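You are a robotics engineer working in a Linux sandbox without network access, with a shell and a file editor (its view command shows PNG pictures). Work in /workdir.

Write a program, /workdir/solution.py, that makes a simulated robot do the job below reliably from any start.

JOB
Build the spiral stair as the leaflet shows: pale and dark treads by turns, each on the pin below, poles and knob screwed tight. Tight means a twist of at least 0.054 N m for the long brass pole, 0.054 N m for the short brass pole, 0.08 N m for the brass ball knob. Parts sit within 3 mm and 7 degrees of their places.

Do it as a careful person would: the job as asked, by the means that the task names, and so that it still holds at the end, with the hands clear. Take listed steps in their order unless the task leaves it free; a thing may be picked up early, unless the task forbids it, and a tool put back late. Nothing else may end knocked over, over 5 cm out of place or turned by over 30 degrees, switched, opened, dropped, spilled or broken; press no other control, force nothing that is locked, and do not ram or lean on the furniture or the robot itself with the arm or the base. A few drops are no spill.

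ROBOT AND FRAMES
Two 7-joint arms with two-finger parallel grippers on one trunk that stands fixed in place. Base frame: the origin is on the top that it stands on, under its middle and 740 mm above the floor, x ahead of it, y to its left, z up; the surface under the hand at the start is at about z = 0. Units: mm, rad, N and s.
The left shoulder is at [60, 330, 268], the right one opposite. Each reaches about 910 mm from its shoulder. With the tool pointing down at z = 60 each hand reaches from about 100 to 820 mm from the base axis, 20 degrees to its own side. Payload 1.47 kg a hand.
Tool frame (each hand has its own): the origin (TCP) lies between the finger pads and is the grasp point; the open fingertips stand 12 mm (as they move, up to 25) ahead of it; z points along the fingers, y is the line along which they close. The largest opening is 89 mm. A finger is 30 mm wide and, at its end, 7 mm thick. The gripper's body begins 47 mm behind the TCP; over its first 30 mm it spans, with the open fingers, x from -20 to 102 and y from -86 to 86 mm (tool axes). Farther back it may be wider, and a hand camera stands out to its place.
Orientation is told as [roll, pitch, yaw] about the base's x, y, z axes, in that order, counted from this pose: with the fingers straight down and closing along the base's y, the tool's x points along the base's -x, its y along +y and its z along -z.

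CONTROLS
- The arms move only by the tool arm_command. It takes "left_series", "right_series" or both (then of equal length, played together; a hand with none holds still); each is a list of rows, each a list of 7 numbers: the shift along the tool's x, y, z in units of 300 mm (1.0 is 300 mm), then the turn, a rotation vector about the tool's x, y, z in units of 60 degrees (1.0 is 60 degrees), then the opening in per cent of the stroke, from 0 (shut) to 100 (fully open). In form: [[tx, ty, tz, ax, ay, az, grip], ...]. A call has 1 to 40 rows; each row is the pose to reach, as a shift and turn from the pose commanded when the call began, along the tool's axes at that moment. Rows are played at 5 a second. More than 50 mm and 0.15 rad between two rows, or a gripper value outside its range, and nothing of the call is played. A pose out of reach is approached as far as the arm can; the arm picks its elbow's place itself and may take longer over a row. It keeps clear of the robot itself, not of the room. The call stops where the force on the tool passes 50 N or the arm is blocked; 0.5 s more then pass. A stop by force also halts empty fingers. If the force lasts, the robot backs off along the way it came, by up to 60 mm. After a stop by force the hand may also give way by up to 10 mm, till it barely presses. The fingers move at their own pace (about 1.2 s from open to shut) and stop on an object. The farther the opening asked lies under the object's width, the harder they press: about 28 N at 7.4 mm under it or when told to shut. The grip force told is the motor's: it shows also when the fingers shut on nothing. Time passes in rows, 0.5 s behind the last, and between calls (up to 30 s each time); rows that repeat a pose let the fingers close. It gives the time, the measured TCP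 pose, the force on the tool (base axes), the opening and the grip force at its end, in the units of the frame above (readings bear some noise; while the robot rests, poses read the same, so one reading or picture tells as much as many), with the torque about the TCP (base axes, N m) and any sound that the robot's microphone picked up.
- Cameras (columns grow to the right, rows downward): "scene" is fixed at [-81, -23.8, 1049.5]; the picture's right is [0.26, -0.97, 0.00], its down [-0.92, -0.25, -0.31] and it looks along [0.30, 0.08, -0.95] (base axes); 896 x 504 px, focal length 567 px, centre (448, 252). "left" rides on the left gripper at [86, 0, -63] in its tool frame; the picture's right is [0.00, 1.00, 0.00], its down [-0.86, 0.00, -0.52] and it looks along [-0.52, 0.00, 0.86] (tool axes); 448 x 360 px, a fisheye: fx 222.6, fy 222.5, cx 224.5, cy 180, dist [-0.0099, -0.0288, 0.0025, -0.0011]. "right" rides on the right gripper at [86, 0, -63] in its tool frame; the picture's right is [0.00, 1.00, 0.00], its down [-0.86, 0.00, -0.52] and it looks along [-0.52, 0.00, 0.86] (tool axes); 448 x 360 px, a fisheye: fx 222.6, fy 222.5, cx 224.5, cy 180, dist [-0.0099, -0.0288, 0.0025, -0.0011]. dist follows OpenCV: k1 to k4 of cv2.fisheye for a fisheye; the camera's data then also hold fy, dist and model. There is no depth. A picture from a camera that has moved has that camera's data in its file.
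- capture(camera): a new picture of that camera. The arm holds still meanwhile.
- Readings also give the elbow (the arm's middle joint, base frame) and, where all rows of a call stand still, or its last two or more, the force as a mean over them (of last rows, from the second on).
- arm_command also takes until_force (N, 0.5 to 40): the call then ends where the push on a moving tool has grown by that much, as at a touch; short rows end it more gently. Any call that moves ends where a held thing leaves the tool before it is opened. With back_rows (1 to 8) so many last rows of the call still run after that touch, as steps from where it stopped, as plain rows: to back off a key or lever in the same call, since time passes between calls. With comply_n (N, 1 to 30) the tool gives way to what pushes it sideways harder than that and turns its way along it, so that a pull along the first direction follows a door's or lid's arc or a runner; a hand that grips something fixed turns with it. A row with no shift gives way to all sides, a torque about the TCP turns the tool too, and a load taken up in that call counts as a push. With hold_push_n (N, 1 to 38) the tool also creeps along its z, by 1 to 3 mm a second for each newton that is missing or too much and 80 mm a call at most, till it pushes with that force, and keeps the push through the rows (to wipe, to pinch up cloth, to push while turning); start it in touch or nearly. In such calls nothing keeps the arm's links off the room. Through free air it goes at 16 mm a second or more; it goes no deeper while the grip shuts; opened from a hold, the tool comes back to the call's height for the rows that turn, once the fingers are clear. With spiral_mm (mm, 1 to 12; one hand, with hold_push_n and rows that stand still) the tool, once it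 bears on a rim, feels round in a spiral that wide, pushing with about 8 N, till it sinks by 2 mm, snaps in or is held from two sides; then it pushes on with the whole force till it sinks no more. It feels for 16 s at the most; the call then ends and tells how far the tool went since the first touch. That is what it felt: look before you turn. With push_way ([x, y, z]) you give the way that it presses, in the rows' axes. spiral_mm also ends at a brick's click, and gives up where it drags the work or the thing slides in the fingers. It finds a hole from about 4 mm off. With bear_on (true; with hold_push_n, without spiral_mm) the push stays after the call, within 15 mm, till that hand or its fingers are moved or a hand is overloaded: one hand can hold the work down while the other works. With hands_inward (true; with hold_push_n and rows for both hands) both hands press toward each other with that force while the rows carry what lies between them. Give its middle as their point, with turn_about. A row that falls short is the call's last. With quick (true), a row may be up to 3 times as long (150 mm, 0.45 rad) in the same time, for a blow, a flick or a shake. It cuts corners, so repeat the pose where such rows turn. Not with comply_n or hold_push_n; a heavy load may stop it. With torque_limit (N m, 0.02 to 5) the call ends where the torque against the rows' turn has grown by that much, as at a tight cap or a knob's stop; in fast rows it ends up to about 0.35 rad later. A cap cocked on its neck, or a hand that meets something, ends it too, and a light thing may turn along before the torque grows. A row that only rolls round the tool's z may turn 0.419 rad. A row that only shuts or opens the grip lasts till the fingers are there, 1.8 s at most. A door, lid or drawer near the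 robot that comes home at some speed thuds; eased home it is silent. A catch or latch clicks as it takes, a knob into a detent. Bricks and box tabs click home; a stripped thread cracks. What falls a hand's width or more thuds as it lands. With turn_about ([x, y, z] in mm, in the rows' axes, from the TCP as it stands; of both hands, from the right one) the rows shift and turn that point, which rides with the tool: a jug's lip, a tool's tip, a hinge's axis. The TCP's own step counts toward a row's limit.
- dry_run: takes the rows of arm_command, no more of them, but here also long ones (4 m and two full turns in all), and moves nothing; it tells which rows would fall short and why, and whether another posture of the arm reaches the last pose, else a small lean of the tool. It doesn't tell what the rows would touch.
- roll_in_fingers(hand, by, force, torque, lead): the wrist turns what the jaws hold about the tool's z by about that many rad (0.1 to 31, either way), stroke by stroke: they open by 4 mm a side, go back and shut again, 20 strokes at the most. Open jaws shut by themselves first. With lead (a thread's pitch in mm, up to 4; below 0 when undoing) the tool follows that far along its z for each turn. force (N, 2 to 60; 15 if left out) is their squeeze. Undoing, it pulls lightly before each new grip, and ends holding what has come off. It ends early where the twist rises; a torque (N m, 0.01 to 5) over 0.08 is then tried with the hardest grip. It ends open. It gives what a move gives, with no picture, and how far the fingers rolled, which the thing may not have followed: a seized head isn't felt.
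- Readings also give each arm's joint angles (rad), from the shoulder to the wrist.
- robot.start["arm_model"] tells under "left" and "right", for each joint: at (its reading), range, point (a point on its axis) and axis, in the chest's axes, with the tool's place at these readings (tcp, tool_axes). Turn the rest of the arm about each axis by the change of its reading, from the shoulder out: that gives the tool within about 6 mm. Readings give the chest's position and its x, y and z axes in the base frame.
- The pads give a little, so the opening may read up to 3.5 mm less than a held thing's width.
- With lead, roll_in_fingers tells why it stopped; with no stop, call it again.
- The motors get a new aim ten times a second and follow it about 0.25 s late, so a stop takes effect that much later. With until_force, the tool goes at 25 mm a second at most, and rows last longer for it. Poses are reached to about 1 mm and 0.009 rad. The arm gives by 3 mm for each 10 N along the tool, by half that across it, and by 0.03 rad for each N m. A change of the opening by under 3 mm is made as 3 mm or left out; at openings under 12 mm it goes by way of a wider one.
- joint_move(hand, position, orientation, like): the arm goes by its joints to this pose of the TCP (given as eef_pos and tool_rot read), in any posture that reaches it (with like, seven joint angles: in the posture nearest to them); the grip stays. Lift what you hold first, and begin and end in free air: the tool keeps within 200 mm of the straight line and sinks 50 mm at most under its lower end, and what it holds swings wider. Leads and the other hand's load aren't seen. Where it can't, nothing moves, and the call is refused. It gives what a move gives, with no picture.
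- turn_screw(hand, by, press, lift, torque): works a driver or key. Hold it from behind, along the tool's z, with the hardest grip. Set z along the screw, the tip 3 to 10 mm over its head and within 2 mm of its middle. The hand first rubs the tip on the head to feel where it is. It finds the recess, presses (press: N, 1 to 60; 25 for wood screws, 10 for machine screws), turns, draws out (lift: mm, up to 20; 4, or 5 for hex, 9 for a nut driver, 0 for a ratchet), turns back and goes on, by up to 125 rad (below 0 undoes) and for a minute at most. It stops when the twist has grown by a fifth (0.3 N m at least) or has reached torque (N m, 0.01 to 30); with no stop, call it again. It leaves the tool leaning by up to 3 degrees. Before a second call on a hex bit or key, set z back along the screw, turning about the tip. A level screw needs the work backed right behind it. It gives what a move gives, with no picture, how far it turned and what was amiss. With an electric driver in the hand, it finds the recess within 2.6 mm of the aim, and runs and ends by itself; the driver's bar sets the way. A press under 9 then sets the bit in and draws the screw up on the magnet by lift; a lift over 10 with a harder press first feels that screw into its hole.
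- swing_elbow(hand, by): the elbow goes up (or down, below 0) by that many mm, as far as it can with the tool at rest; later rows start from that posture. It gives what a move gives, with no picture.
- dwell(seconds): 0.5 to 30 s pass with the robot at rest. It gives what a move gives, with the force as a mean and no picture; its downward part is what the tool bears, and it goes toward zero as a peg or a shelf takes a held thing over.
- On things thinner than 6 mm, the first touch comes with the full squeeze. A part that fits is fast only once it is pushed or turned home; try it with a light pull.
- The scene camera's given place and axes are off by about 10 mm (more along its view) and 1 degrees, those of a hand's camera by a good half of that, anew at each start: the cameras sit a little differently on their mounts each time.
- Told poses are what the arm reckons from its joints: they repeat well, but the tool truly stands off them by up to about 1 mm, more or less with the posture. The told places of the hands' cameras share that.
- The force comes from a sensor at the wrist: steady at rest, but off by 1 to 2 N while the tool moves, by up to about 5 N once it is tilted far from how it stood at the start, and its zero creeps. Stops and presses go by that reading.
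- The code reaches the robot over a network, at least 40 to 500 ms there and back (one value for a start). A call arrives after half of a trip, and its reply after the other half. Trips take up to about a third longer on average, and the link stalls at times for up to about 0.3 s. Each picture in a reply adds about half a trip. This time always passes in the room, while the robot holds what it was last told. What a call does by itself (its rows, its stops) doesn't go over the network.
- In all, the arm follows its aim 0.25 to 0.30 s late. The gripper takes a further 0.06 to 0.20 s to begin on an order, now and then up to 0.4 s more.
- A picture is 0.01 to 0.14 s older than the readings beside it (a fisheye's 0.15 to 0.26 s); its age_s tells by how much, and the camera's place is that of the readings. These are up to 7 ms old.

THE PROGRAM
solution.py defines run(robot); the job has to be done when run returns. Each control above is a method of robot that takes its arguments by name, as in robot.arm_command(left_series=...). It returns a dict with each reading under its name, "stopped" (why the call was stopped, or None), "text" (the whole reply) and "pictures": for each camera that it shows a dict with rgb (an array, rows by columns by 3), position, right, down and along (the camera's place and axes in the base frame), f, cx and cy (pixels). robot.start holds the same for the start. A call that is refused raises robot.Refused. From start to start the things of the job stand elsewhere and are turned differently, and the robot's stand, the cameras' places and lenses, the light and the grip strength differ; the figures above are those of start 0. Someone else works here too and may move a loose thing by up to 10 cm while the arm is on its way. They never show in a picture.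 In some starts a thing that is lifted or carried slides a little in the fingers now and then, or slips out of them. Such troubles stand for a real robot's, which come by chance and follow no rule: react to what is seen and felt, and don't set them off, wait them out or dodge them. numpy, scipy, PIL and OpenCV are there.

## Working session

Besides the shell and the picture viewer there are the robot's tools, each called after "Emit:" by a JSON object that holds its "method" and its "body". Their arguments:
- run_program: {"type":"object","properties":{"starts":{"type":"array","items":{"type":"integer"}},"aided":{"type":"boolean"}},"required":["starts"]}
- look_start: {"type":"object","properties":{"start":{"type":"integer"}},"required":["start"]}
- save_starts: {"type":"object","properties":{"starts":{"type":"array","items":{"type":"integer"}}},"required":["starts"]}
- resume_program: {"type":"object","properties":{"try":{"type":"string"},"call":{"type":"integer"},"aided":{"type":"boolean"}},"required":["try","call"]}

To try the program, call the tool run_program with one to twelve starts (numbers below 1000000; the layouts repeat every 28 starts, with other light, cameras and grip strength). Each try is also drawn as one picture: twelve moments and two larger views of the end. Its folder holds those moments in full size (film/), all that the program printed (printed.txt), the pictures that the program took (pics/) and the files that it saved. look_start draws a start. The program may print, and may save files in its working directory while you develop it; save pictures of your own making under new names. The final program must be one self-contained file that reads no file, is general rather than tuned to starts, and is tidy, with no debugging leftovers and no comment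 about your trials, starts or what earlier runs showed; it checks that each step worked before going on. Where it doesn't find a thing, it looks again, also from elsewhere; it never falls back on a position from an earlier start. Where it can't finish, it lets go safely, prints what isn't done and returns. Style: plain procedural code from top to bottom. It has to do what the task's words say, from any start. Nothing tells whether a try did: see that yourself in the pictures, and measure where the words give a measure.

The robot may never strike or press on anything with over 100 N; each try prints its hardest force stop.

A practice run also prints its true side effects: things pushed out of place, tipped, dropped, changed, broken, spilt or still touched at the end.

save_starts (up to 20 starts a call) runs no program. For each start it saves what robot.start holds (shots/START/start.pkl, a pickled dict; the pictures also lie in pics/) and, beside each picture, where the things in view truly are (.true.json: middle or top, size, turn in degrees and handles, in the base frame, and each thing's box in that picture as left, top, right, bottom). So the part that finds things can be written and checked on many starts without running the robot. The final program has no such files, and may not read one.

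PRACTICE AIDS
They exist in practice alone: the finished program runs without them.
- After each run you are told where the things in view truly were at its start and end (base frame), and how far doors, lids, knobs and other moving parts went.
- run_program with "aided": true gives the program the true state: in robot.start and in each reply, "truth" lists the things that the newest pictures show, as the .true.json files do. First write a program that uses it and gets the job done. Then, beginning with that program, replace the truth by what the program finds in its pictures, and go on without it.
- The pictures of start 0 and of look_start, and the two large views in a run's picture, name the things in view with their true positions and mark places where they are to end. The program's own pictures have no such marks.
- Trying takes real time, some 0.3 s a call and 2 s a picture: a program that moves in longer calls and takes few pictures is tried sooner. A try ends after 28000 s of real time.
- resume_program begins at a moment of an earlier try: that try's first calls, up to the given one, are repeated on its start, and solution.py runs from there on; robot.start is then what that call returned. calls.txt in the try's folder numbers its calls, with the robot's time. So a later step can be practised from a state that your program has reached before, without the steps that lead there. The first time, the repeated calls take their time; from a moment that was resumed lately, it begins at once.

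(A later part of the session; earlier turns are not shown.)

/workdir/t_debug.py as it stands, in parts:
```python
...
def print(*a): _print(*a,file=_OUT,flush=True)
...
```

Emit:
{"method": "run_program", "body": {"starts": [212,213,214,215,216,217,218,219,220,221,222,223]}}

```text
start 212: the program ran to its end; ended at 1780 s after 631 calls; force stops 0; side effects: none; picture: runs/054_start212/film.png
truly, at the start (base frame, mm): pale maple tread middle [187.0, -332.0, 40.0], turned -101.0 degrees; dark walnut tread middle [256.0, 78.0, 42.0], turned -15.0 degrees; pale maple tread middle [361.0, -222.0, 42.0], turned -15.0 degrees; dark walnut tread middle [466.0, 178.0, 42.0], turned -15.0 degrees; pale maple tread middle [466.0, 78.0, 42.0], turned -15.0 degrees; dark walnut tread middle [176.0, -196.0, 39.0], turned -9.0 degrees; pale maple tread middle [256.0, 178.0, 42.0], turned -15.0 degrees; dark walnut tread middle [361.0, -322.0, 42.0], turned -15.0 degrees; pale maple tread middle [466.0, -222.0, 42.0], turned -15.0 degrees; dark walnut tread middle [361.0, 178.0, 42.0], turned -15.0 degrees; pale maple tread middle [363.0, 57.0, 42.0], turned -96.0 degrees; railed landing middle [511.0, -415.0, 45.0], turned -20.0 degrees; long brass pole middle [438.0, 265.0, 74.0], turned 90.0 degrees; short brass pole middle [382.0, 265.0, 58.0], turned 90.0 degrees; brass ball knob middle [266.0, 300.0, 21.0], turned -87.0 degrees; stair leaflet middle [639.0, -80.0, 133.0], turned -90.0 degrees
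truly, at the end (base frame, mm): pale maple tread middle [325.0, -47.0, 240.0], turned 61.0 degrees; dark walnut tread middle [293.0, -79.0, 88.0], turned 150.0 degrees; pale maple tread middle [297.0, -63.0, 71.0], turned 119.0 degrees; dark walnut tread middle [357.0, -80.0, 189.0], turned -30.0 degrees; pale maple tread middle [352.0, -96.0, 173.0], turned -60.0 degrees; dark walnut tread middle [309.0, -107.0, 122.0], turned -150.0 degrees; pale maple tread middle [353.0, -63.0, 206.0], turned 0.0 degrees; dark walnut tread middle [341.0, -52.0, 223.0], turned 30.0 degrees; pale maple tread middle [324.0, -111.0, 139.0], turned -119.0 degrees; dark walnut tread middle [340.0, -107.0, 156.0], turned -89.0 degrees; pale maple tread middle [297.0, -95.0, 105.0], turned 180.0 degrees; railed landing middle [296.0, -51.0, 259.0], turned 91.0 degrees; short brass pole middle [325.0, -80.0, 206.0], turned 83.0 degrees; brass ball knob middle [325.0, -80.0, 261.0], turned 175.0 degrees; teal t-shirt middle [303.0, 445.0, 34.0], its own corners (two of the hem, then the upper outer ends) [[372.0, 445.0, 2.0], [316.0, 445.0, 1.0], [275.0, 539.0, 1.0], [362.0, 363.0, 5.0]], the middle of its top edge [212.0, 450.0, 2.0], 21% lying open; yellow duster middle [384.0, -595.0, 16.0], its own corners [[398.0, -622.0, 1.0], [309.0, -589.0, 1.0], [392.0, -646.0, 21.0], [520.0, -630.0, 1.0]], 28% lying open
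long pole is on
tread 1 is on
tread 2 is on
tread 3 is on
tread 4 is on
tread 5 is on
tread 6 is on
tread 7 is on
short pole is on
tread 8 is on
tread 9 is on
tread 10 is on
tread 11 is on
landing is on
knob is on

start 213: the program ran to its end; ended at 1952 s after 733 calls; force stops 0; side effects: none; picture: runs/054_start213/film.png
truly, at the start (base frame, mm): pale maple tread middle [247.0, -344.0, 42.0], turned 173.0 degrees; dark walnut tread middle [256.0, 78.0, 42.0], turned -15.0 degrees; pale maple tread middle [361.0, -222.0, 42.0], turned -15.0 degrees; dark walnut tread middle [466.0, 178.0, 42.0], turned -15.0 degrees; pale maple tread middle [472.0, 47.0, 42.0], turned -93.0 degrees; dark walnut tread middle [152.0, -220.0, 32.0], turned 84.0 degrees; pale maple tread middle [256.0, 178.0, 42.0], turned -15.0 degrees; dark walnut tread middle [361.0, -322.0, 42.0], turned -15.0 degrees; pale maple tread middle [473.0, -216.0, 42.0], turned 171.0 degrees; dark walnut tread middle [361.0, 178.0, 42.0], turned -15.0 degrees; pale maple tread middle [361.0, 78.0, 42.0], turned -15.0 degrees; railed landing middle [508.0, -411.0, 45.0], turned -163.0 degrees; long brass pole middle [438.0, 265.0, 74.0], turned 90.0 degrees; short brass pole middle [382.0, 265.0, 58.0], turned 90.0 degrees; brass ball knob middle [294.0, 338.0, 16.0], turned 86.0 degrees; stair leaflet middle [639.0, -98.0, 133.0], turned -89.0 degrees
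truly, at the end (base frame, mm): pale maple tread middle [353.0, -94.0, 172.0], turned -59.0 degrees; dark walnut tread middle [293.0, -78.0, 88.0], turned 150.0 degrees; pale maple tread middle [297.0, -63.0, 71.0], turned 120.0 degrees; dark walnut tread middle [357.0, -79.0, 189.0], turned -29.0 degrees; pale maple tread middle [325.0, -110.0, 139.0], turned -119.0 degrees; dark walnut tread middle [309.0, -106.0, 122.0], turned -149.0 degrees; pale maple tread middle [352.0, -63.0, 206.0], turned 1.0 degrees; dark walnut tread middle [340.0, -50.0, 223.0], turned 31.0 degrees; pale maple tread middle [324.0, -46.0, 240.0], turned 62.0 degrees; dark walnut tread middle [341.0, -106.0, 156.0], turned -89.0 degrees; pale maple tread middle [297.0, -94.0, 105.0], turned -179.0 degrees; railed landing middle [295.0, -51.0, 259.0], turned 92.0 degrees; short brass pole middle [324.0, -79.0, 206.0], turned 76.0 degrees; brass ball knob middle [324.0, -79.0, 261.0], turned 78.0 degrees; teal t-shirt middle [303.0, 445.0, 34.0], its own corners (two of the hem, then the upper outer ends) [[372.0, 445.0, 2.0], [316.0, 445.0, 1.0], [275.0, 539.0, 1.0], [362.0, 363.0, 5.0]], the middle of its top edge [212.0, 450.0, 2.0], 21% lying open; yellow duster middle [384.0, -595.0, 16.0], its own corners [[398.0, -622.0, 1.0], [309.0, -589.0, 1.0], [392.0, -646.0, 21.0], [520.0, -630.0, 1.0]], 28% lying open
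long pole is on
tread 1 is on
tread 2 is on
tread 3 is on
tread 4: the tread slipped out of the fingers
tread 4 is on
tread 5 is on
tread 6: the tread slipped out of the fingers
tread 6 is on
tread 7 is on
short pole is on
tread 8 is on
tread 9 is on
tread 10 is on
tread 11 is on
landing is on
knob is on

start 214: the program ran to its end; ended at 2178 s after 864 calls; force stops 0; side effects: none; picture: runs/054_start214/film.png
truly, at the start (base frame, mm): pale maple tread middle [159.0, -231.0, 32.0], turned 179.0 degrees; dark walnut tread middle [256.0, 178.0, 42.0], turned -15.0 degrees; pale maple tread middle [361.0, -122.0, 42.0], turned -15.0 degrees; dark walnut tread middle [466.0, 278.0, 42.0], turned -15.0 degrees; pale maple tread middle [479.0, 179.0, 42.0], turned 5.0 degrees; dark walnut tread middle [171.0, -118.0, 38.0], turned -47.0 degrees; pale maple tread middle [256.0, 278.0, 42.0], turned -15.0 degrees; dark walnut tread middle [361.0, -222.0, 42.0], turned -15.0 degrees; pale maple tread middle [470.0, -149.0, 42.0], turned -146.0 degrees; dark walnut tread middle [361.0, 278.0, 42.0], turned -15.0 degrees; pale maple tread middle [361.0, 178.0, 42.0], turned -15.0 degrees; railed landing middle [282.0, -330.0, 45.0], turned 179.0 degrees; long brass pole middle [438.0, 365.0, 74.0], turned 90.0 degrees; short brass pole middle [382.0, 365.0, 58.0], turned 90.0 degrees; brass ball knob middle [320.0, 416.0, 21.0], turned 27.0 degrees; teal t-shirt middle [304.0, 545.0, 34.0], its own corners (two of the hem, then the upper outer ends) [[373.0, 545.0, 2.0], [316.0, 545.0, 1.0], [275.0, 639.0, 1.0], [363.0, 463.0, 5.0]], the middle of its top edge [213.0, 550.0, 2.0], 21% lying open
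truly, at the end (base frame, mm): pale maple tread middle [325.0, 53.0, 240.0], turned 62.0 degrees; dark walnut tread middle [293.0, 21.0, 88.0], turned 150.0 degrees; pale maple tread middle [297.0, 37.0, 71.0], turned 120.0 degrees; dark walnut tread middle [341.0, 49.0, 223.0], turned 31.0 degrees; pale maple tread middle [325.0, -11.0, 139.0], turned -119.0 degrees; dark walnut tread middle [341.0, -7.0, 156.0], turned -89.0 degrees; pale maple tread middle [353.0, 37.0, 206.0], turned 1.0 degrees; dark walnut tread middle [308.0, -7.0, 122.0], turned -149.0 degrees; pale maple tread middle [297.0, 5.0, 105.0], turned -180.0 degrees; dark walnut tread middle [357.0, 20.0, 189.0], turned -29.0 degrees; pale maple tread middle [352.0, 5.0, 172.0], turned -59.0 degrees; railed landing middle [295.0, 49.0, 259.0], turned 92.0 degrees; short brass pole middle [324.0, 21.0, 206.0], turned 78.0 degrees; brass ball knob middle [324.0, 21.0, 261.0], turned 179.0 degrees; teal t-shirt middle [304.0, 545.0, 34.0], its own corners (two of the hem, then the upper outer ends) [[373.0, 545.0, 2.0], [316.0, 545.0, 1.0], [275.0, 639.0, 1.0], [363.0, 463.0, 5.0]], the middle of its top edge [213.0, 550.0, 2.0], 21% lying open; yellow duster middle [384.0, -495.0, 16.0], its own corners [[398.0, -523.0, 1.0], [309.0, -489.0, 1.0], [391.0, -546.0, 21.0], [520.0, -530.0, 1.0]], 28% lying open
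long pole is on
tread 1 is on
tread 2 is on
tread 3: the tread slipped out of the fingers
tread 3: the tread slipped out of the fingers
tread 3 is on
tread 4 is on
tread 5 is on
tread 6 is on
tread 7 is on
short pole is on
tread 8: the tread slipped out of the fingers
tread 8 is on
tread 9 is on
tread 10 is on
tread 11 is on
landing is on
knob is on

start 215: the program ran to its end; ended at 2133 s after 774 calls; force stops 0; side effects: none; picture: runs/054_start215/film.png
truly, at the start (base frame, mm): pale maple tread middle [168.0, -243.0, 38.0], turned -18.0 degrees; dark walnut tread middle [256.0, 178.0, 42.0], turned -15.0 degrees; pale maple tread middle [361.0, -122.0, 42.0], turned -15.0 degrees; dark walnut tread middle [466.0, 278.0, 42.0], turned -15.0 degrees; pale maple tread middle [466.0, 178.0, 42.0], turned -15.0 degrees; dark walnut tread middle [174.0, -63.0, 38.0], turned 108.0 degrees; pale maple tread middle [256.0, 278.0, 42.0], turned -15.0 degrees; dark walnut tread middle [361.0, -222.0, 42.0], turned -15.0 degrees; pale maple tread middle [463.0, -107.0, 42.0], turned -122.0 degrees; dark walnut tread middle [361.0, 278.0, 42.0], turned -15.0 degrees; pale maple tread middle [361.0, 178.0, 42.0], turned -15.0 degrees; railed landing middle [476.0, -268.0, 45.0], turned 94.0 degrees; long brass pole middle [438.0, 365.0, 74.0], turned 90.0 degrees; short brass pole middle [382.0, 365.0, 58.0], turned 90.0 degrees; brass ball knob middle [337.0, 407.0, 21.0], turned -171.0 degrees; teal t-shirt middle [303.0, 545.0, 34.0], its own corners (two of the hem, then the upper outer ends) [[372.0, 545.0, 2.0], [316.0, 545.0, 1.0], [275.0, 639.0, 1.0], [362.0, 463.0, 5.0]], the middle of its top edge [212.0, 550.0, 2.0], 21% lying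 open
truly, at the end (base frame, mm): pale maple tread middle [325.0, 53.0, 240.0], turned 61.0 degrees; dark walnut tread middle [308.0, -7.0, 122.0], turned -149.0 degrees; pale maple tread middle [297.0, 36.0, 71.0], turned 119.0 degrees; dark walnut tread middle [341.0, 48.0, 223.0], turned 30.0 degrees; pale maple tread middle [352.0, 4.0, 172.0], turned -60.0 degrees; dark walnut tread middle [293.0, 21.0, 88.0], turned 150.0 degrees; pale maple tread middle [353.0, 36.0, 206.0], turned 0.0 degrees; dark walnut tread middle [357.0, 20.0, 189.0], turned -30.0 degrees; pale maple tread middle [297.0, 5.0, 105.0], turned 180.0 degrees; dark walnut tread middle [340.0, -8.0, 156.0], turned -89.0 degrees; pale maple tread middle [324.0, -12.0, 139.0], turned -119.0 degrees; railed landing middle [296.0, 49.0, 259.0], turned 91.0 degrees; short brass pole middle [325.0, 20.0, 206.0], turned 73.0 degrees; brass ball knob middle [324.0, 20.0, 261.0], turned 133.0 degrees; teal t-shirt middle [303.0, 545.0, 34.0], its own corners (two of the hem, then the upper outer ends) [[372.0, 545.0, 2.0], [316.0, 545.0, 1.0], [275.0, 639.0, 1.0], [362.0, 463.0, 5.0]], the middle of its top edge [212.0, 550.0, 2.0], 21% lying open; yellow duster middle [384.0, -495.0, 16.0], its own corners [[398.0, -522.0, 1.0], [309.0, -489.0, 1.0], [392.0, -546.0, 21.0], [520.0, -530.0, 1.0]], 28% lying open
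long pole is on
tread 1: it is no longer where it was
tread 1 is on
tread 2 is on
tread 3 is on
tread 4 is on
tread 5 is on
tread 6 is on
tread 7: the tread slipped out of the fingers
tread 7 is on
short pole is on
tread 8 is on
tread 9 is on
tread 10 is on
tread 11 is on
landing is on
knob: the knob slipped out of the fingers
knob is on

start 216: the program ran to its end; ended at 1587 s after 665 calls; force stops 0; side effects: none; picture: runs/054_start216/film.png
truly, at the start (base frame, mm): pale maple tread middle [174.0, -218.0, 38.0], turned -68.0 degrees; dark walnut tread middle [256.0, 178.0, 42.0], turned -15.0 degrees; pale maple tread middle [361.0, -122.0, 42.0], turned -15.0 degrees; dark walnut tread middle [461.0, 281.0, 42.0], turned 82.0 degrees; pale maple tread middle [498.0, 148.0, 42.0], turned -97.0 degrees; dark walnut tread middle [182.0, -32.0, 38.0], turned 80.0 degrees; pale maple tread middle [256.0, 278.0, 42.0], turned -15.0 degrees; dark walnut tread middle [361.0, -222.0, 42.0], turned -15.0 degrees; pale maple tread middle [466.0, -122.0, 42.0], turned -15.0 degrees; dark walnut tread middle [361.0, 278.0, 42.0], turned -15.0 degrees; pale maple tread middle [361.0, 178.0, 42.0], turned -15.0 degrees; railed landing middle [470.0, -288.0, 45.0], turned 170.0 degrees; long brass pole middle [438.0, 365.0, 74.0], turned 90.0 degrees; short brass pole middle [382.0, 365.0, 58.0], turned 90.0 degrees; brass ball knob middle [322.0, 376.0, 21.0], turned -48.0 degrees; stair leaflet middle [639.0, 20.0, 133.0], turned -90.0 degrees
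truly, at the end (base frame, mm): pale maple tread middle [325.0, 53.0, 240.0], turned 61.0 degrees; dark walnut tread middle [309.0, -7.0, 122.0], turned -150.0 degrees; pale maple tread middle [297.0, 37.0, 71.0], turned 119.0 degrees; dark walnut tread middle [341.0, -7.0, 156.0], turned -89.0 degrees; pale maple tread middle [353.0, 5.0, 172.0], turned -59.0 degrees; dark walnut tread middle [293.0, 21.0, 88.0], turned 149.0 degrees; pale maple tread middle [353.0, 36.0, 206.0], turned 1.0 degrees; dark walnut tread middle [357.0, 20.0, 189.0], turned -29.0 degrees; pale maple tread middle [297.0, 5.0, 105.0], turned 180.0 degrees; dark walnut tread middle [341.0, 49.0, 223.0], turned 31.0 degrees; pale maple tread middle [325.0, -11.0, 139.0], turned -119.0 degrees; railed landing middle [296.0, 49.0, 259.0], turned 91.0 degrees; short brass pole middle [325.0, 21.0, 206.0], turned 76.0 degrees; brass ball knob middle [325.0, 21.0, 261.0], turned 163.0 degrees; teal t-shirt middle [304.0, 545.0, 34.0], its own corners (two of the hem, then the upper outer ends) [[373.0, 545.0, 2.0], [316.0, 545.0, 1.0], [275.0, 639.0, 1.0], [363.0, 463.0, 5.0]], the middle of its top edge [213.0, 550.0, 2.0], 21% lying open; yellow duster middle [384.0, -495.0, 16.0], its own corners [[398.0, -523.0, 1.0], [309.0, -489.0, 1.0], [391.0, -546.0, 21.0], [520.0, -530.0, 1.0]], 28% lying open
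long pole is on
tread 1 is on
tread 2 is on
tread 3 is on
tread 4 is on
tread 5 is on
tread 6 is on
tread 7 is on
short pole is on
tread 8 is on
tread 9 is on
tread 10: it is no longer where it was
tread 10 is on
tread 11 is on
landing is on
knob is on

start 217: the program ran to its end; ended at 2004 s after 892 calls; force stops 0; side effects: none; picture: runs/054_start217/film.png
truly, at the start (base frame, mm): pale maple tread middle [244.0, -341.0, 42.0], turned 80.0 degrees; dark walnut tread middle [179.0, 22.0, 39.0], turned -7.0 degrees; pale maple tread middle [361.0, -222.0, 42.0], turned -15.0 degrees; dark walnut tread middle [466.0, 178.0, 42.0], turned -15.0 degrees; pale maple tread middle [466.0, 78.0, 42.0], turned -15.0 degrees; dark walnut tread middle [179.0, -204.0, 39.0], turned 112.0 degrees; pale maple tread middle [256.0, 178.0, 42.0], turned -15.0 degrees; dark walnut tread middle [361.0, -322.0, 42.0], turned -15.0 degrees; pale maple tread middle [474.0, -108.0, 42.0], turned -10.0 degrees; dark walnut tread middle [361.0, 178.0, 42.0], turned -15.0 degrees; pale maple tread middle [361.0, 78.0, 42.0], turned -15.0 degrees; railed landing middle [509.0, -392.0, 45.0], turned -114.0 degrees; long brass pole middle [438.0, 265.0, 74.0], turned 90.0 degrees; short brass pole middle [382.0, 265.0, 58.0], turned 90.0 degrees; brass ball knob middle [258.0, 264.0, 21.0], turned 66.0 degrees; slate plinth middle [325.0, -80.0, 29.0], turned -90.0 degrees
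truly, at the end (base frame, mm): pale maple tread middle [352.0, -64.0, 206.0], turned 1.0 degrees; dark walnut tread middle [308.0, -107.0, 122.0], turned -149.0 degrees; pale maple tread middle [324.0, -47.0, 240.0], turned 61.0 degrees; dark walnut tread middle [356.0, -80.0, 189.0], turned -29.0 degrees; pale maple tread middle [324.0, -112.0, 139.0], turned -119.0 degrees; dark walnut tread middle [292.0, -79.0, 88.0], turned 150.0 degrees; pale maple tread middle [352.0, -96.0, 172.0], turned -59.0 degrees; dark walnut tread middle [340.0, -52.0, 223.0], turned 31.0 degrees; pale maple tread middle [296.0, -96.0, 105.0], turned -180.0 degrees; dark walnut tread middle [340.0, -107.0, 156.0], turned -89.0 degrees; pale maple tread middle [297.0, -64.0, 71.0], turned 120.0 degrees; railed landing middle [295.0, -52.0, 259.0], turned 92.0 degrees; short brass pole middle [324.0, -80.0, 206.0], turned 90.0 degrees; brass ball knob middle [324.0, -80.0, 261.0], turned 178.0 degrees; teal t-shirt middle [304.0, 445.0, 34.0], its own corners (two of the hem, then the upper outer ends) [[373.0, 445.0, 2.0], [316.0, 445.0, 1.0], [275.0, 539.0, 1.0], [363.0, 363.0, 5.0]], the middle of its top edge [213.0, 450.0, 2.0], 21% lying open; yellow duster middle [384.0, -595.0, 16.0], its own corners [[398.0, -623.0, 1.0], [309.0, -589.0, 1.0], [391.0, -646.0, 21.0], [520.0, -630.0, 1.0]], 28% lying open
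long pole: the long pole slipped out of the fingers
long pole is on
tread 1 is on
tread 2 is on
tread 3 is on
tread 4: the tread slipped out of the fingers
tread 4 is on
tread 5 is on
tread 6: the tread slipped out of the fingers
tread 6 is on
tread 7 is on
short pole is on
tread 8 is on
tread 9: the tread slipped out of the fingers
tread 9 is on
tread 10 is on
tread 11: the tread slipped out of the fingers
tread 11 is on
landing is on
knob is on

start 218: the program ran to its end; ended at 1551 s after 584 calls; force stops 0; side effects: none; picture: runs/054_start218/film.png
truly, at the start (base frame, mm): pale maple tread middle [256.0, -322.0, 42.0], turned -15.0 degrees; dark walnut tread middle [256.0, 78.0, 42.0], turned -15.0 degrees; pale maple tread middle [361.0, -222.0, 42.0], turned -15.0 degrees; dark walnut tread middle [472.0, 192.0, 42.0], turned 84.0 degrees; pale maple tread middle [466.0, 78.0, 42.0], turned -15.0 degrees; dark walnut tread middle [179.0, -222.0, 39.0], turned -78.0 degrees; pale maple tread middle [256.0, 178.0, 42.0], turned -15.0 degrees; dark walnut tread middle [406.0, -324.0, 42.0], turned -102.0 degrees; pale maple tread middle [469.0, -146.0, 42.0], turned -41.0 degrees; dark walnut tread middle [389.0, 174.0, 42.0], turned -103.0 degrees; pale maple tread middle [361.0, 78.0, 42.0], turned -15.0 degrees; railed landing middle [281.0, -423.0, 45.0], turned -169.0 degrees; long brass pole middle [438.0, 265.0, 74.0], turned 90.0 degrees; short brass pole middle [382.0, 265.0, 58.0], turned 90.0 degrees; brass ball knob middle [273.0, 246.0, 21.0], turned 147.0 degrees; slate plinth middle [325.0, -80.0, 29.0], turned -90.0 degrees
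truly, at the end (base frame, mm): pale maple tread middle [324.0, -47.0, 240.0], turned 60.0 degrees; dark walnut tread middle [291.0, -79.0, 88.0], turned 149.0 degrees; dark walnut tread middle [339.0, -108.0, 156.0], turned -90.0 degrees; pale maple tread middle [323.0, -112.0, 139.0], turned -120.0 degrees; dark walnut tread middle [340.0, -52.0, 223.0], turned 30.0 degrees; pale maple tread middle [351.0, -96.0, 172.0], turned -60.0 degrees; dark walnut tread middle [307.0, -107.0, 122.0], turned -150.0 degrees; pale maple tread middle [352.0, -65.0, 206.0], turned 0.0 degrees; dark walnut tread middle [355.0, -81.0, 189.0], turned -30.0 degrees; pale maple tread middle [295.0, -95.0, 105.0], turned 180.0 degrees; railed landing middle [295.0, -51.0, 259.0], turned 90.0 degrees; short brass pole middle [323.0, -80.0, 206.0], turned 87.0 degrees; brass ball knob middle [323.0, -80.0, 261.0], turned 163.0 degrees; teal t-shirt middle [303.0, 445.0, 34.0], its own corners (two of the hem, then the upper outer ends) [[372.0, 445.0, 2.0], [316.0, 445.0, 1.0], [275.0, 539.0, 1.0], [362.0, 363.0, 5.0]], the middle of its top edge [212.0, 450.0, 2.0], 21% lying open; yellow duster middle [384.0, -595.0, 16.0], its own corners [[398.0, -622.0, 1.0], [309.0, -589.0, 1.0], [392.0, -646.0, 21.0], [520.0, -630.0, 1.0]], 28% lying open
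long pole is on
tread 1 is on
tread 2 is on
tread 3 is on
tread 4 is on
tread 5 is on
tread 6 is on
tread 7 is on
short pole is on
tread 8 is on
tread 9 is on
tread 10 is on
tread 11 is on
landing is on
knob is on

start 219: the program ran to its end; ended at 1679 s after 623 calls; force stops 0; side effects: none; picture: runs/054_start219/film.png
truly, at the start (base frame, mm): pale maple tread middle [234.0, -343.0, 42.0], turned 30.0 degrees; dark walnut tread middle [262.0, 61.0, 42.0], turned 179.0 degrees; pale maple tread middle [362.0, -233.0, 42.0], turned -172.0 degrees; dark walnut tread middle [505.0, 207.0, 42.0], turned 163.0 degrees; pale maple tread middle [466.0, 78.0, 42.0], turned -15.0 degrees; dark walnut tread middle [163.0, -226.0, 36.0], turned 42.0 degrees; pale maple tread middle [256.0, 178.0, 42.0], turned -15.0 degrees; dark walnut tread middle [361.0, -322.0, 42.0], turned -15.0 degrees; pale maple tread middle [493.0, -198.0, 42.0], turned 87.0 degrees; dark walnut tread middle [361.0, 178.0, 42.0], turned -15.0 degrees; pale maple tread middle [361.0, 78.0, 42.0], turned -15.0 degrees; railed landing middle [511.0, -406.0, 45.0], turned -163.0 degrees; long brass pole middle [438.0, 265.0, 74.0], turned 90.0 degrees; short brass pole middle [382.0, 265.0, 58.0], turned 90.0 degrees; brass ball knob middle [301.0, 315.0, 21.0], turned -11.0 degrees; stair leaflet middle [635.0, -71.0, 133.0], turned -90.0 degrees
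truly, at the end (base frame, mm): pale maple tread middle [325.0, -48.0, 240.0], turned 61.0 degrees; dark walnut tread middle [293.0, -80.0, 88.0], turned 150.0 degrees; pale maple tread middle [297.0, -64.0, 71.0], turned 120.0 degrees; dark walnut tread middle [308.0, -108.0, 122.0], turned -150.0 degrees; pale maple tread middle [324.0, -112.0, 139.0], turned -120.0 degrees; dark walnut tread middle [340.0, -108.0, 156.0], turned -90.0 degrees; pale maple tread middle [353.0, -65.0, 206.0], turned 0.0 degrees; dark walnut tread middle [357.0, -81.0, 189.0], turned -30.0 degrees; pale maple tread middle [352.0, -97.0, 172.0], turned -60.0 degrees; dark walnut tread middle [341.0, -53.0, 223.0], turned 30.0 degrees; pale maple tread middle [297.0, -96.0, 105.0], turned 180.0 degrees; railed landing middle [296.0, -52.0, 259.0], turned 91.0 degrees; short brass pole middle [324.0, -81.0, 206.0], turned 66.0 degrees; brass ball knob middle [324.0, -81.0, 261.0], turned -171.0 degrees; teal t-shirt middle [304.0, 445.0, 34.0], its own corners (two of the hem, then the upper outer ends) [[373.0, 445.0, 2.0], [316.0, 445.0, 1.0], [275.0, 539.0, 1.0], [363.0, 363.0, 5.0]], the middle of its top edge [213.0, 450.0, 2.0], 21% lying open; yellow duster middle [384.0, -595.0, 16.0], its own corners [[398.0, -623.0, 1.0], [309.0, -589.0, 1.0], [391.0, -646.0, 21.0], [520.0, -630.0, 1.0]], 28% lying open
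long pole is on
tread 1 is on
tread 2 is on
tread 3 is on
tread 4 is on
tread 5 is on
tread 6 is on
tread 7 is on
short pole is on
tread 8 is on
tread 9 is on
tread 10 is on
tread 11 is on
landing is on
knob is on

start 220: the program ran to its end; ended at 1863 s after 822 calls; force stops 0; side effects: none; picture: runs/054_start220/film.png
truly, at the start (base frame, mm): pale maple tread middle [223.0, -296.0, 42.0], turned 7.0 degrees; dark walnut tread middle [250.0, 112.0, 42.0], turned 82.0 degrees; pale maple tread middle [361.0, -172.0, 42.0], turned -15.0 degrees; dark walnut tread middle [475.0, 188.0, 42.0], turned -160.0 degrees; pale maple tread middle [462.0, 49.0, 42.0], turned -116.0 degrees; dark walnut tread middle [169.0, -208.0, 32.0], turned 91.0 degrees; pale maple tread middle [256.0, 228.0, 42.0], turned -15.0 degrees; dark walnut tread middle [367.0, -293.0, 42.0], turned 110.0 degrees; pale maple tread middle [484.0, -208.0, 42.0], turned 165.0 degrees; dark walnut tread middle [361.0, 228.0, 42.0], turned -15.0 degrees; pale maple tread middle [367.0, 143.0, 42.0], turned 173.0 degrees; railed landing middle [473.0, -347.0, 45.0], turned -71.0 degrees; long brass pole middle [438.0, 315.0, 74.0], turned 90.0 degrees; short brass pole middle [382.0, 315.0, 58.0], turned 90.0 degrees; brass ball knob middle [284.0, 360.0, 21.0], turned 179.0 degrees; teal t-shirt middle [303.0, 495.0, 34.0], its own corners (two of the hem, then the upper outer ends) [[372.0, 495.0, 2.0], [316.0, 495.0, 1.0], [275.0, 589.0, 1.0], [362.0, 413.0, 5.0]], the middle of its top edge [212.0, 500.0, 2.0], 21% lying open
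truly, at the end (base frame, mm): pale maple tread middle [323.0, 3.0, 240.0], turned 63.0 degrees; dark walnut tread middle [340.0, -58.0, 156.0], turned -88.0 degrees; pale maple tread middle [296.0, -14.0, 71.0], turned 120.0 degrees; dark walnut tread middle [308.0, -57.0, 122.0], turned -149.0 degrees; pale maple tread middle [296.0, -46.0, 105.0], turned -180.0 degrees; dark walnut tread middle [356.0, -30.0, 189.0], turned -29.0 degrees; pale maple tread middle [351.0, -13.0, 206.0], turned 2.0 degrees; dark walnut tread middle [292.0, -29.0, 88.0], turned 150.0 degrees; pale maple tread middle [352.0, -46.0, 172.0], turned -58.0 degrees; dark walnut tread middle [339.0, -2.0, 223.0], turned 32.0 degrees; pale maple tread middle [324.0, -62.0, 139.0], turned -119.0 degrees; railed landing middle [294.0, -2.0, 259.0], turned 93.0 degrees; short brass pole middle [324.0, -30.0, 206.0], turned 73.0 degrees; brass ball knob middle [324.0, -30.0, 261.0], turned 136.0 degrees; teal t-shirt middle [303.0, 495.0, 34.0], its own corners (two of the hem, then the upper outer ends) [[372.0, 495.0, 2.0], [316.0, 495.0, 1.0], [275.0, 589.0, 1.0], [362.0, 413.0, 5.0]], the middle of its top edge [212.0, 500.0, 2.0], 21% lying open; yellow duster middle [384.0, -545.0, 16.0], its own corners [[398.0, -572.0, 1.0], [309.0, -539.0, 1.0], [392.0, -596.0, 21.0], [520.0, -580.0, 1.0]], 28% lying open
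long pole is on
tread 1 is on
tread 2 is on
tread 3 is on
tread 4 is on
tread 5 is on
tread 6 is on
tread 7 is on
short pole: the short pole slipped out of the fingers
short pole is on
tread 8: the tread slipped out of the fingers
tread 8 is on
tread 9 is on
tread 10 is on
tread 11 is on
landing is on
knob: the knob slipped out of the fingers
knob is on

start 221: the program ran to its end; ended at 1472 s after 604 calls; force stops 0; side effects: none; picture: runs/054_start221/film.png
truly, at the start (base frame, mm): pale maple tread middle [256.0, -322.0, 42.0], turned -15.0 degrees; dark walnut tread middle [165.0, 25.0, 34.0], turned 76.0 degrees; pale maple tread middle [361.0, -222.0, 42.0], turned -15.0 degrees; dark walnut tread middle [472.0, 153.0, 42.0], turned 7.0 degrees; pale maple tread middle [480.0, -4.0, 42.0], turned -50.0 degrees; dark walnut tread middle [181.0, -157.0, 39.0], turned -1.0 degrees; pale maple tread middle [256.0, 178.0, 42.0], turned -15.0 degrees; dark walnut tread middle [361.0, -322.0, 42.0], turned -15.0 degrees; pale maple tread middle [469.0, -194.0, 42.0], turned 50.0 degrees; dark walnut tread middle [361.0, 178.0, 42.0], turned -15.0 degrees; pale maple tread middle [361.0, 78.0, 42.0], turned -15.0 degrees; railed landing middle [412.0, -429.0, 45.0], turned -148.0 degrees; long brass pole middle [438.0, 265.0, 74.0], turned 90.0 degrees; short brass pole middle [382.0, 265.0, 58.0], turned 90.0 degrees; brass ball knob middle [290.0, 265.0, 26.0], turned 90.0 degrees; slate plinth middle [325.0, -80.0, 29.0], turned -90.0 degrees
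truly, at the end (base frame, mm): pale maple tread middle [324.0, -47.0, 240.0], turned 61.0 degrees; dark walnut tread middle [308.0, -107.0, 122.0], turned -150.0 degrees; pale maple tread middle [296.0, -95.0, 105.0], turned 180.0 degrees; dark walnut tread middle [292.0, -79.0, 88.0], turned 150.0 degrees; pale maple tread middle [352.0, -64.0, 206.0], turned 1.0 degrees; dark walnut tread middle [340.0, -108.0, 156.0], turned -89.0 degrees; pale maple tread middle [352.0, -96.0, 172.0], turned -59.0 degrees; dark walnut tread middle [340.0, -52.0, 223.0], turned 31.0 degrees; pale maple tread middle [324.0, -112.0, 139.0], turned -120.0 degrees; dark walnut tread middle [356.0, -80.0, 189.0], turned -29.0 degrees; pale maple tread middle [296.0, -64.0, 71.0], turned 120.0 degrees; railed landing middle [295.0, -52.0, 259.0], turned 91.0 degrees; short brass pole middle [324.0, -80.0, 206.0], turned 68.0 degrees; brass ball knob middle [324.0, -80.0, 261.0], turned 75.0 degrees; teal t-shirt middle [304.0, 445.0, 34.0], its own corners (two of the hem, then the upper outer ends) [[373.0, 445.0, 2.0], [316.0, 445.0, 1.0], [275.0, 539.0, 1.0], [363.0, 363.0, 5.0]], the middle of its top edge [213.0, 450.0, 2.0], 21% lying open; yellow duster middle [384.0, -595.0, 16.0], its own corners [[398.0, -623.0, 1.0], [309.0, -589.0, 1.0], [391.0, -646.0, 21.0], [520.0, -630.0, 1.0]], 28% lying open
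long pole is on
tread 1 is on
tread 2 is on
tread 3 is on
tread 4 is on
tread 5 is on
tread 6 is on
tread 7 is on
short pole is on
tread 8 is on
tread 9 is on
tread 10 is on
tread 11 is on
landing is on
knob is on

start 222: the program ran to its end; ended at 1856 s after 812 calls; force stops 0; side effects: none; picture: runs/054_start222/film.png
truly, at the start (base frame, mm): pale maple tread middle [191.0, -286.0, 41.0], turned -110.0 degrees; dark walnut tread middle [256.0, 128.0, 42.0], turned -15.0 degrees; pale maple tread middle [361.0, -172.0, 42.0], turned -15.0 degrees; dark walnut tread middle [507.0, 254.0, 42.0], turned -111.0 degrees; pale maple tread middle [482.0, 85.0, 42.0], turned 16.0 degrees; dark walnut tread middle [157.0, -109.0, 32.0], turned -1.0 degrees; pale maple tread middle [256.0, 228.0, 42.0], turned -15.0 degrees; dark walnut tread middle [355.0, -279.0, 42.0], turned -55.0 degrees; pale maple tread middle [475.0, -136.0, 42.0], turned 163.0 degrees; dark walnut tread middle [355.0, 219.0, 42.0], turned -87.0 degrees; pale maple tread middle [361.0, 128.0, 42.0], turned -15.0 degrees; railed landing middle [354.0, -382.0, 45.0], turned -179.0 degrees; long brass pole middle [438.0, 315.0, 74.0], turned 90.0 degrees; short brass pole middle [382.0, 315.0, 58.0], turned 90.0 degrees; brass ball knob middle [320.0, 340.0, 21.0], turned -169.0 degrees; stair leaflet middle [639.0, -30.0, 133.0], turned -90.0 degrees
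truly, at the end (base frame, mm): pale maple tread middle [353.0, -15.0, 206.0], turned -1.0 degrees; dark walnut tread middle [293.0, -29.0, 88.0], turned 149.0 degrees; pale maple tread middle [297.0, -13.0, 71.0], turned 119.0 degrees; dark walnut tread middle [340.0, -58.0, 156.0], turned -90.0 degrees; pale maple tread middle [324.0, -61.0, 139.0], turned -120.0 degrees; dark walnut tread middle [342.0, -2.0, 223.0], turned 29.0 degrees; pale maple tread middle [326.0, 3.0, 240.0], turned 59.0 degrees; dark walnut tread middle [308.0, -57.0, 122.0], turned -150.0 degrees; pale maple tread middle [352.0, -46.0, 172.0], turned -61.0 degrees; dark walnut tread middle [357.0, -31.0, 189.0], turned -31.0 degrees; pale maple tread middle [296.0, -45.0, 105.0], turned 179.0 degrees; railed landing middle [296.0, 0.0, 259.0], turned 89.0 degrees; short brass pole middle [324.0, -30.0, 206.0], turned 88.0 degrees; brass ball knob middle [324.0, -30.0, 261.0], turned 177.0 degrees; teal t-shirt middle [303.0, 495.0, 34.0], its own corners (two of the hem, then the upper outer ends) [[372.0, 495.0, 2.0], [316.0, 495.0, 1.0], [275.0, 589.0, 1.0], [362.0, 413.0, 5.0]], the middle of its top edge [212.0, 500.0, 2.0], 21% lying open; yellow duster middle [384.0, -545.0, 16.0], its own corners [[398.0, -572.0, 1.0], [309.0, -539.0, 1.0], [392.0, -596.0, 21.0], [520.0, -580.0, 1.0]], 28% lying open
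long pole is on
tread 1 is on
tread 2: it is no longer where it was
tread 2: the tread slipped out of the fingers
tread 2 is on
tread 3 is on
tread 4 is on
tread 5 is on
tread 6 is on
tread 7 is on
short pole is on
tread 8 is on
tread 9 is on
tread 10: the tread slipped out of the fingers
tread 10 is on
tread 11 is on
landing is on
knob is on

start 223: the program ran to its end; ended at 1928 s after 786 calls; force stops 0; side effects: none; picture: runs/054_start223/film.png
truly, at the start (base frame, mm): pale maple tread middle [157.0, -232.0, 37.0], turned 154.0 degrees; dark walnut tread middle [168.0, 116.0, 32.0], turned 92.0 degrees; pale maple tread middle [361.0, -122.0, 42.0], turned -15.0 degrees; dark walnut tread middle [464.0, 280.0, 42.0], turned -81.0 degrees; pale maple tread middle [476.0, 135.0, 42.0], turned -53.0 degrees; dark walnut tread middle [185.0, -129.0, 39.0], turned -91.0 degrees; pale maple tread middle [256.0, 278.0, 42.0], turned -15.0 degrees; dark walnut tread middle [288.0, -235.0, 42.0], turned 20.0 degrees; pale maple tread middle [466.0, -46.0, 42.0], turned -73.0 degrees; dark walnut tread middle [361.0, 278.0, 42.0], turned -15.0 degrees; pale maple tread middle [332.0, 170.0, 42.0], turned 45.0 degrees; railed landing middle [479.0, -246.0, 45.0], turned 167.0 degrees; long brass pole middle [438.0, 365.0, 74.0], turned 90.0 degrees; short brass pole middle [382.0, 365.0, 58.0], turned 90.0 degrees; brass ball knob middle [264.0, 357.0, 21.0], turned -154.0 degrees; teal t-shirt middle [304.0, 545.0, 34.0], its own corners (two of the hem, then the upper outer ends) [[373.0, 545.0, 2.0], [316.0, 545.0, 1.0], [275.0, 639.0, 1.0], [363.0, 463.0, 5.0]], the middle of its top edge [213.0, 550.0, 2.0], 21% lying open
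truly, at the end (base frame, mm): pale maple tread middle [352.0, 4.0, 172.0], turned -59.0 degrees; dark walnut tread middle [292.0, 20.0, 88.0], turned 150.0 degrees; pale maple tread middle [324.0, -12.0, 139.0], turned -119.0 degrees; dark walnut tread middle [356.0, 20.0, 189.0], turned -29.0 degrees; pale maple tread middle [296.0, 4.0, 105.0], turned -180.0 degrees; dark walnut tread middle [308.0, -8.0, 122.0], turned -149.0 degrees; pale maple tread middle [324.0, 52.0, 240.0], turned 61.0 degrees; dark walnut tread middle [340.0, 48.0, 223.0], turned 31.0 degrees; pale maple tread middle [296.0, 36.0, 71.0], turned 120.0 degrees; dark walnut tread middle [340.0, -8.0, 156.0], turned -89.0 degrees; pale maple tread middle [352.0, 36.0, 206.0], turned 1.0 degrees; railed landing middle [295.0, 48.0, 259.0], turned 91.0 degrees; short brass pole middle [324.0, 20.0, 206.0], turned 76.0 degrees; brass ball knob middle [324.0, 20.0, 261.0], turned 110.0 degrees; teal t-shirt middle [303.0, 545.0, 34.0], its own corners (two of the hem, then the upper outer ends) [[373.0, 545.0, 2.0], [316.0, 545.0, 1.0], [275.0, 638.0, 1.0], [363.0, 463.0, 5.0]], the middle of its top edge [213.0, 550.0, 2.0], 21% lying open; yellow duster middle [384.0, -495.0, 16.0], its own corners [[398.0, -523.0, 1.0], [309.0, -489.0, 1.0], [391.0, -546.0, 21.0], [520.0, -530.0, 1.0]], 28% lying open
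long pole is on
tread 1: it is no longer where it was
tread 1 is on
tread 2 is on
tread 3 is on
tread 4 is on
tread 5 is on
tread 6 is on
tread 7 is on
short pole is on
tread 8 is on
tread 9 is on
tread 10 is on
tread 11 is on
landing is on
knob is on
```

```bash
cd /workdir; md5sum solution.py final_054.py runs/054_start218/solution.py; cat runs/054_start2*/printed.txt | grep ":" | sed 's/^[^:]*: //' | sort | uniq -c; ls runs/054_start218/pics | tail -4; python3 - <<'EOF'
import glob
from PIL import Image
fs=sorted(glob.glob('/workdir/runs/054_start218/pics/*.png'))
film=sorted(glob.glob('/workdir/runs/054_start218/film/*.png'))
ims=[Image.open(f).convert('RGB').resize((640,514)) for f in (fs[-1],fs[-4])]
e=Image.open(film[-1]).convert('RGB'); print(e.size, fs[-1], fs[-4])
W=Image.new('RGB',(1280,514+504)); W.paste(ims[0],(0,0)); W.paste(ims[1],(640,0)); W.paste(e,(190,514)); W.save('/workdir/check218.png')
EOF
```

```text
38575edc6b8724f381b14a9df4e4b88a  solution.py
38575edc6b8724f381b14a9df4e4b88a  final_054.py
38575edc6b8724f381b14a9df4e4b88a  runs/054_start218/solution.py
      4 it is no longer where it was
      2 the knob slipped out of the fingers
      1 the long pole slipped out of the fingers
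      1 the short pole slipped out of the fingers
     13 the tread slipped out of the fingers
607_left.json
607_left.png
616_left.json
616_left.png
(640, 400) /workdir/runs/054_start218/pics/616_left.png /workdir/runs/054_start218/pics/584_left.png
```

View /workdir/check218.png

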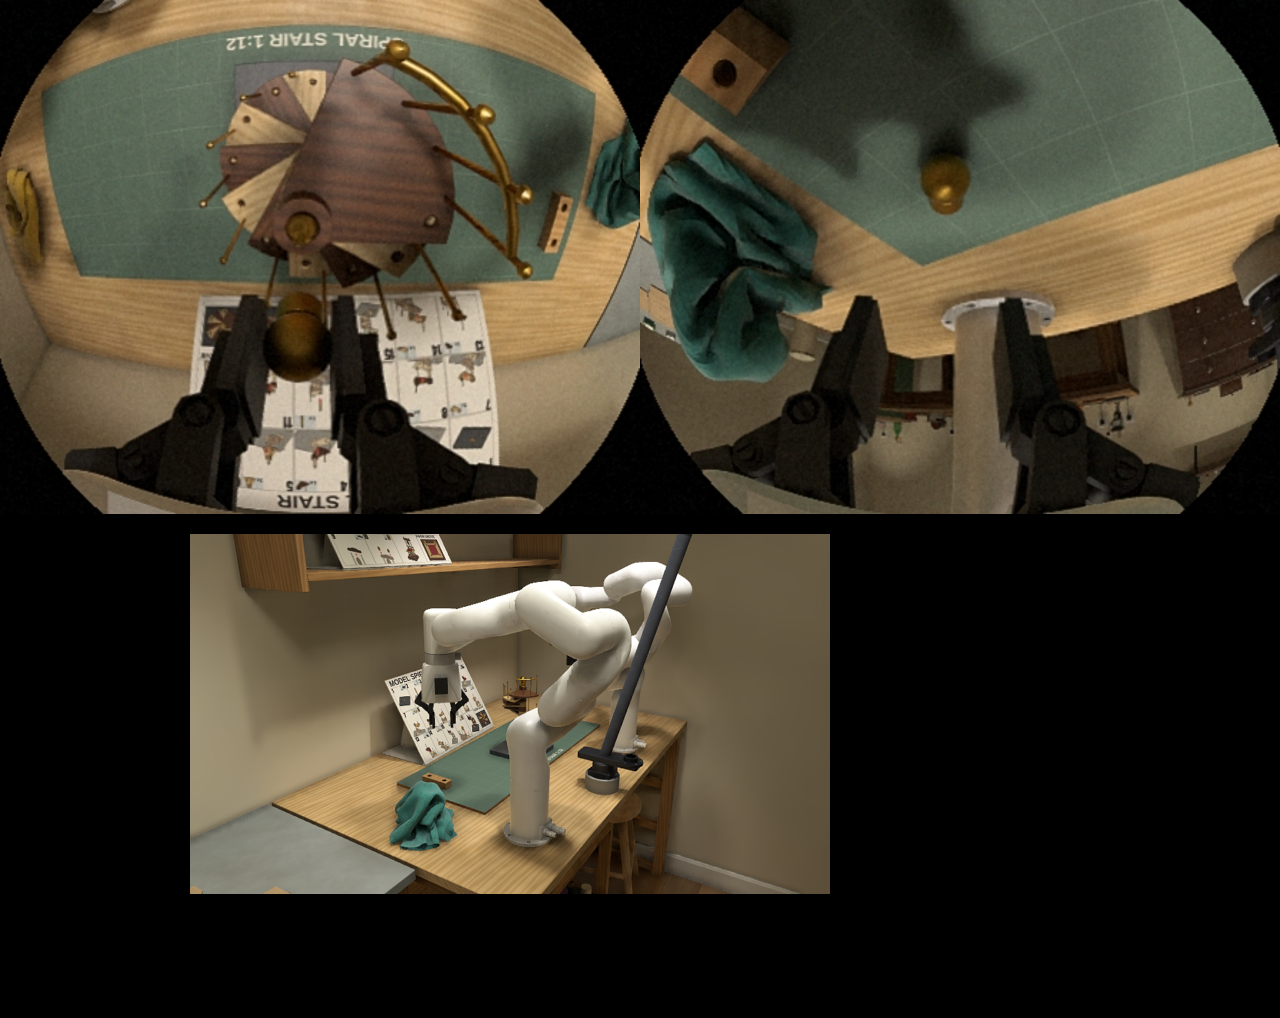

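```bash
cd /workdir && python3 - <<'EOF'
import glob
from PIL import Image
fs=sorted(glob.glob('/workdir/runs/054_start218/pics/*.png'))
fs=[f for f in fs if 120<=int(f.split('/')[-1][:3])<=260]
pick=fs[::max(1,len(fs)//9)][:9]
print([f.split('/')[-1] for f in pick])
W=Image.new('RGB',(448*3,360*3))
for i,f in enumerate(pick): W.paste(Image.open(f).convert('RGB'),(448*(i%3),360*(i//3)))
W.save('/workdir/check218b.png')
EOF
```

```text
['124_right.png', '134_right.png', '147_left.png', '167_left.png', '175_left.png', '195_left.png', '204_left.png', '220_right.png', '241_right.png']
```

View /workdir/check218b.png

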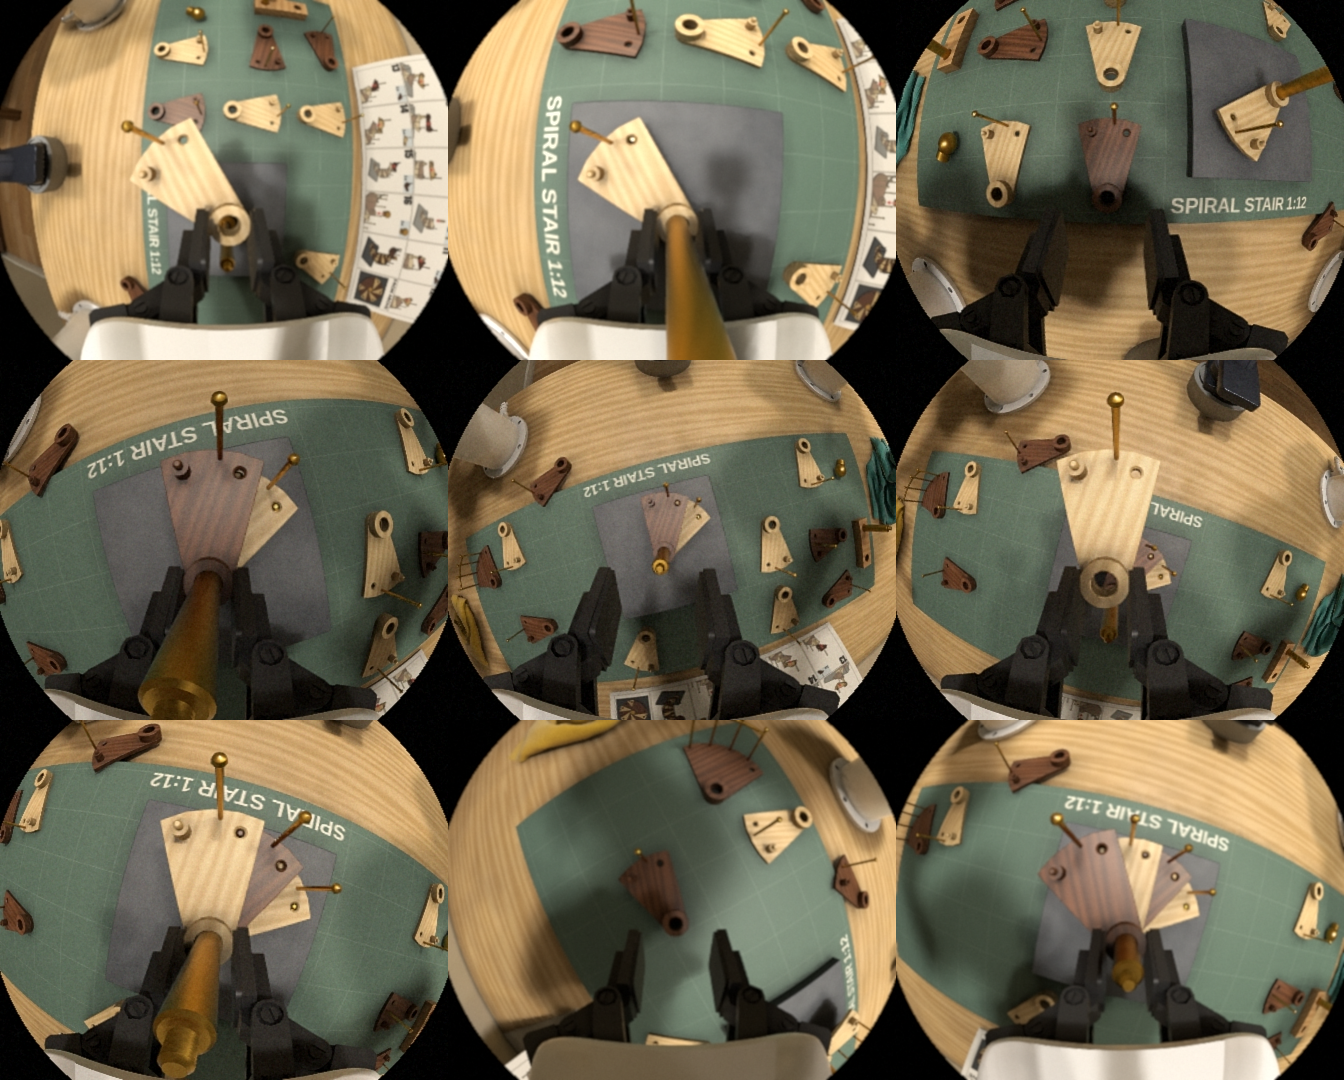

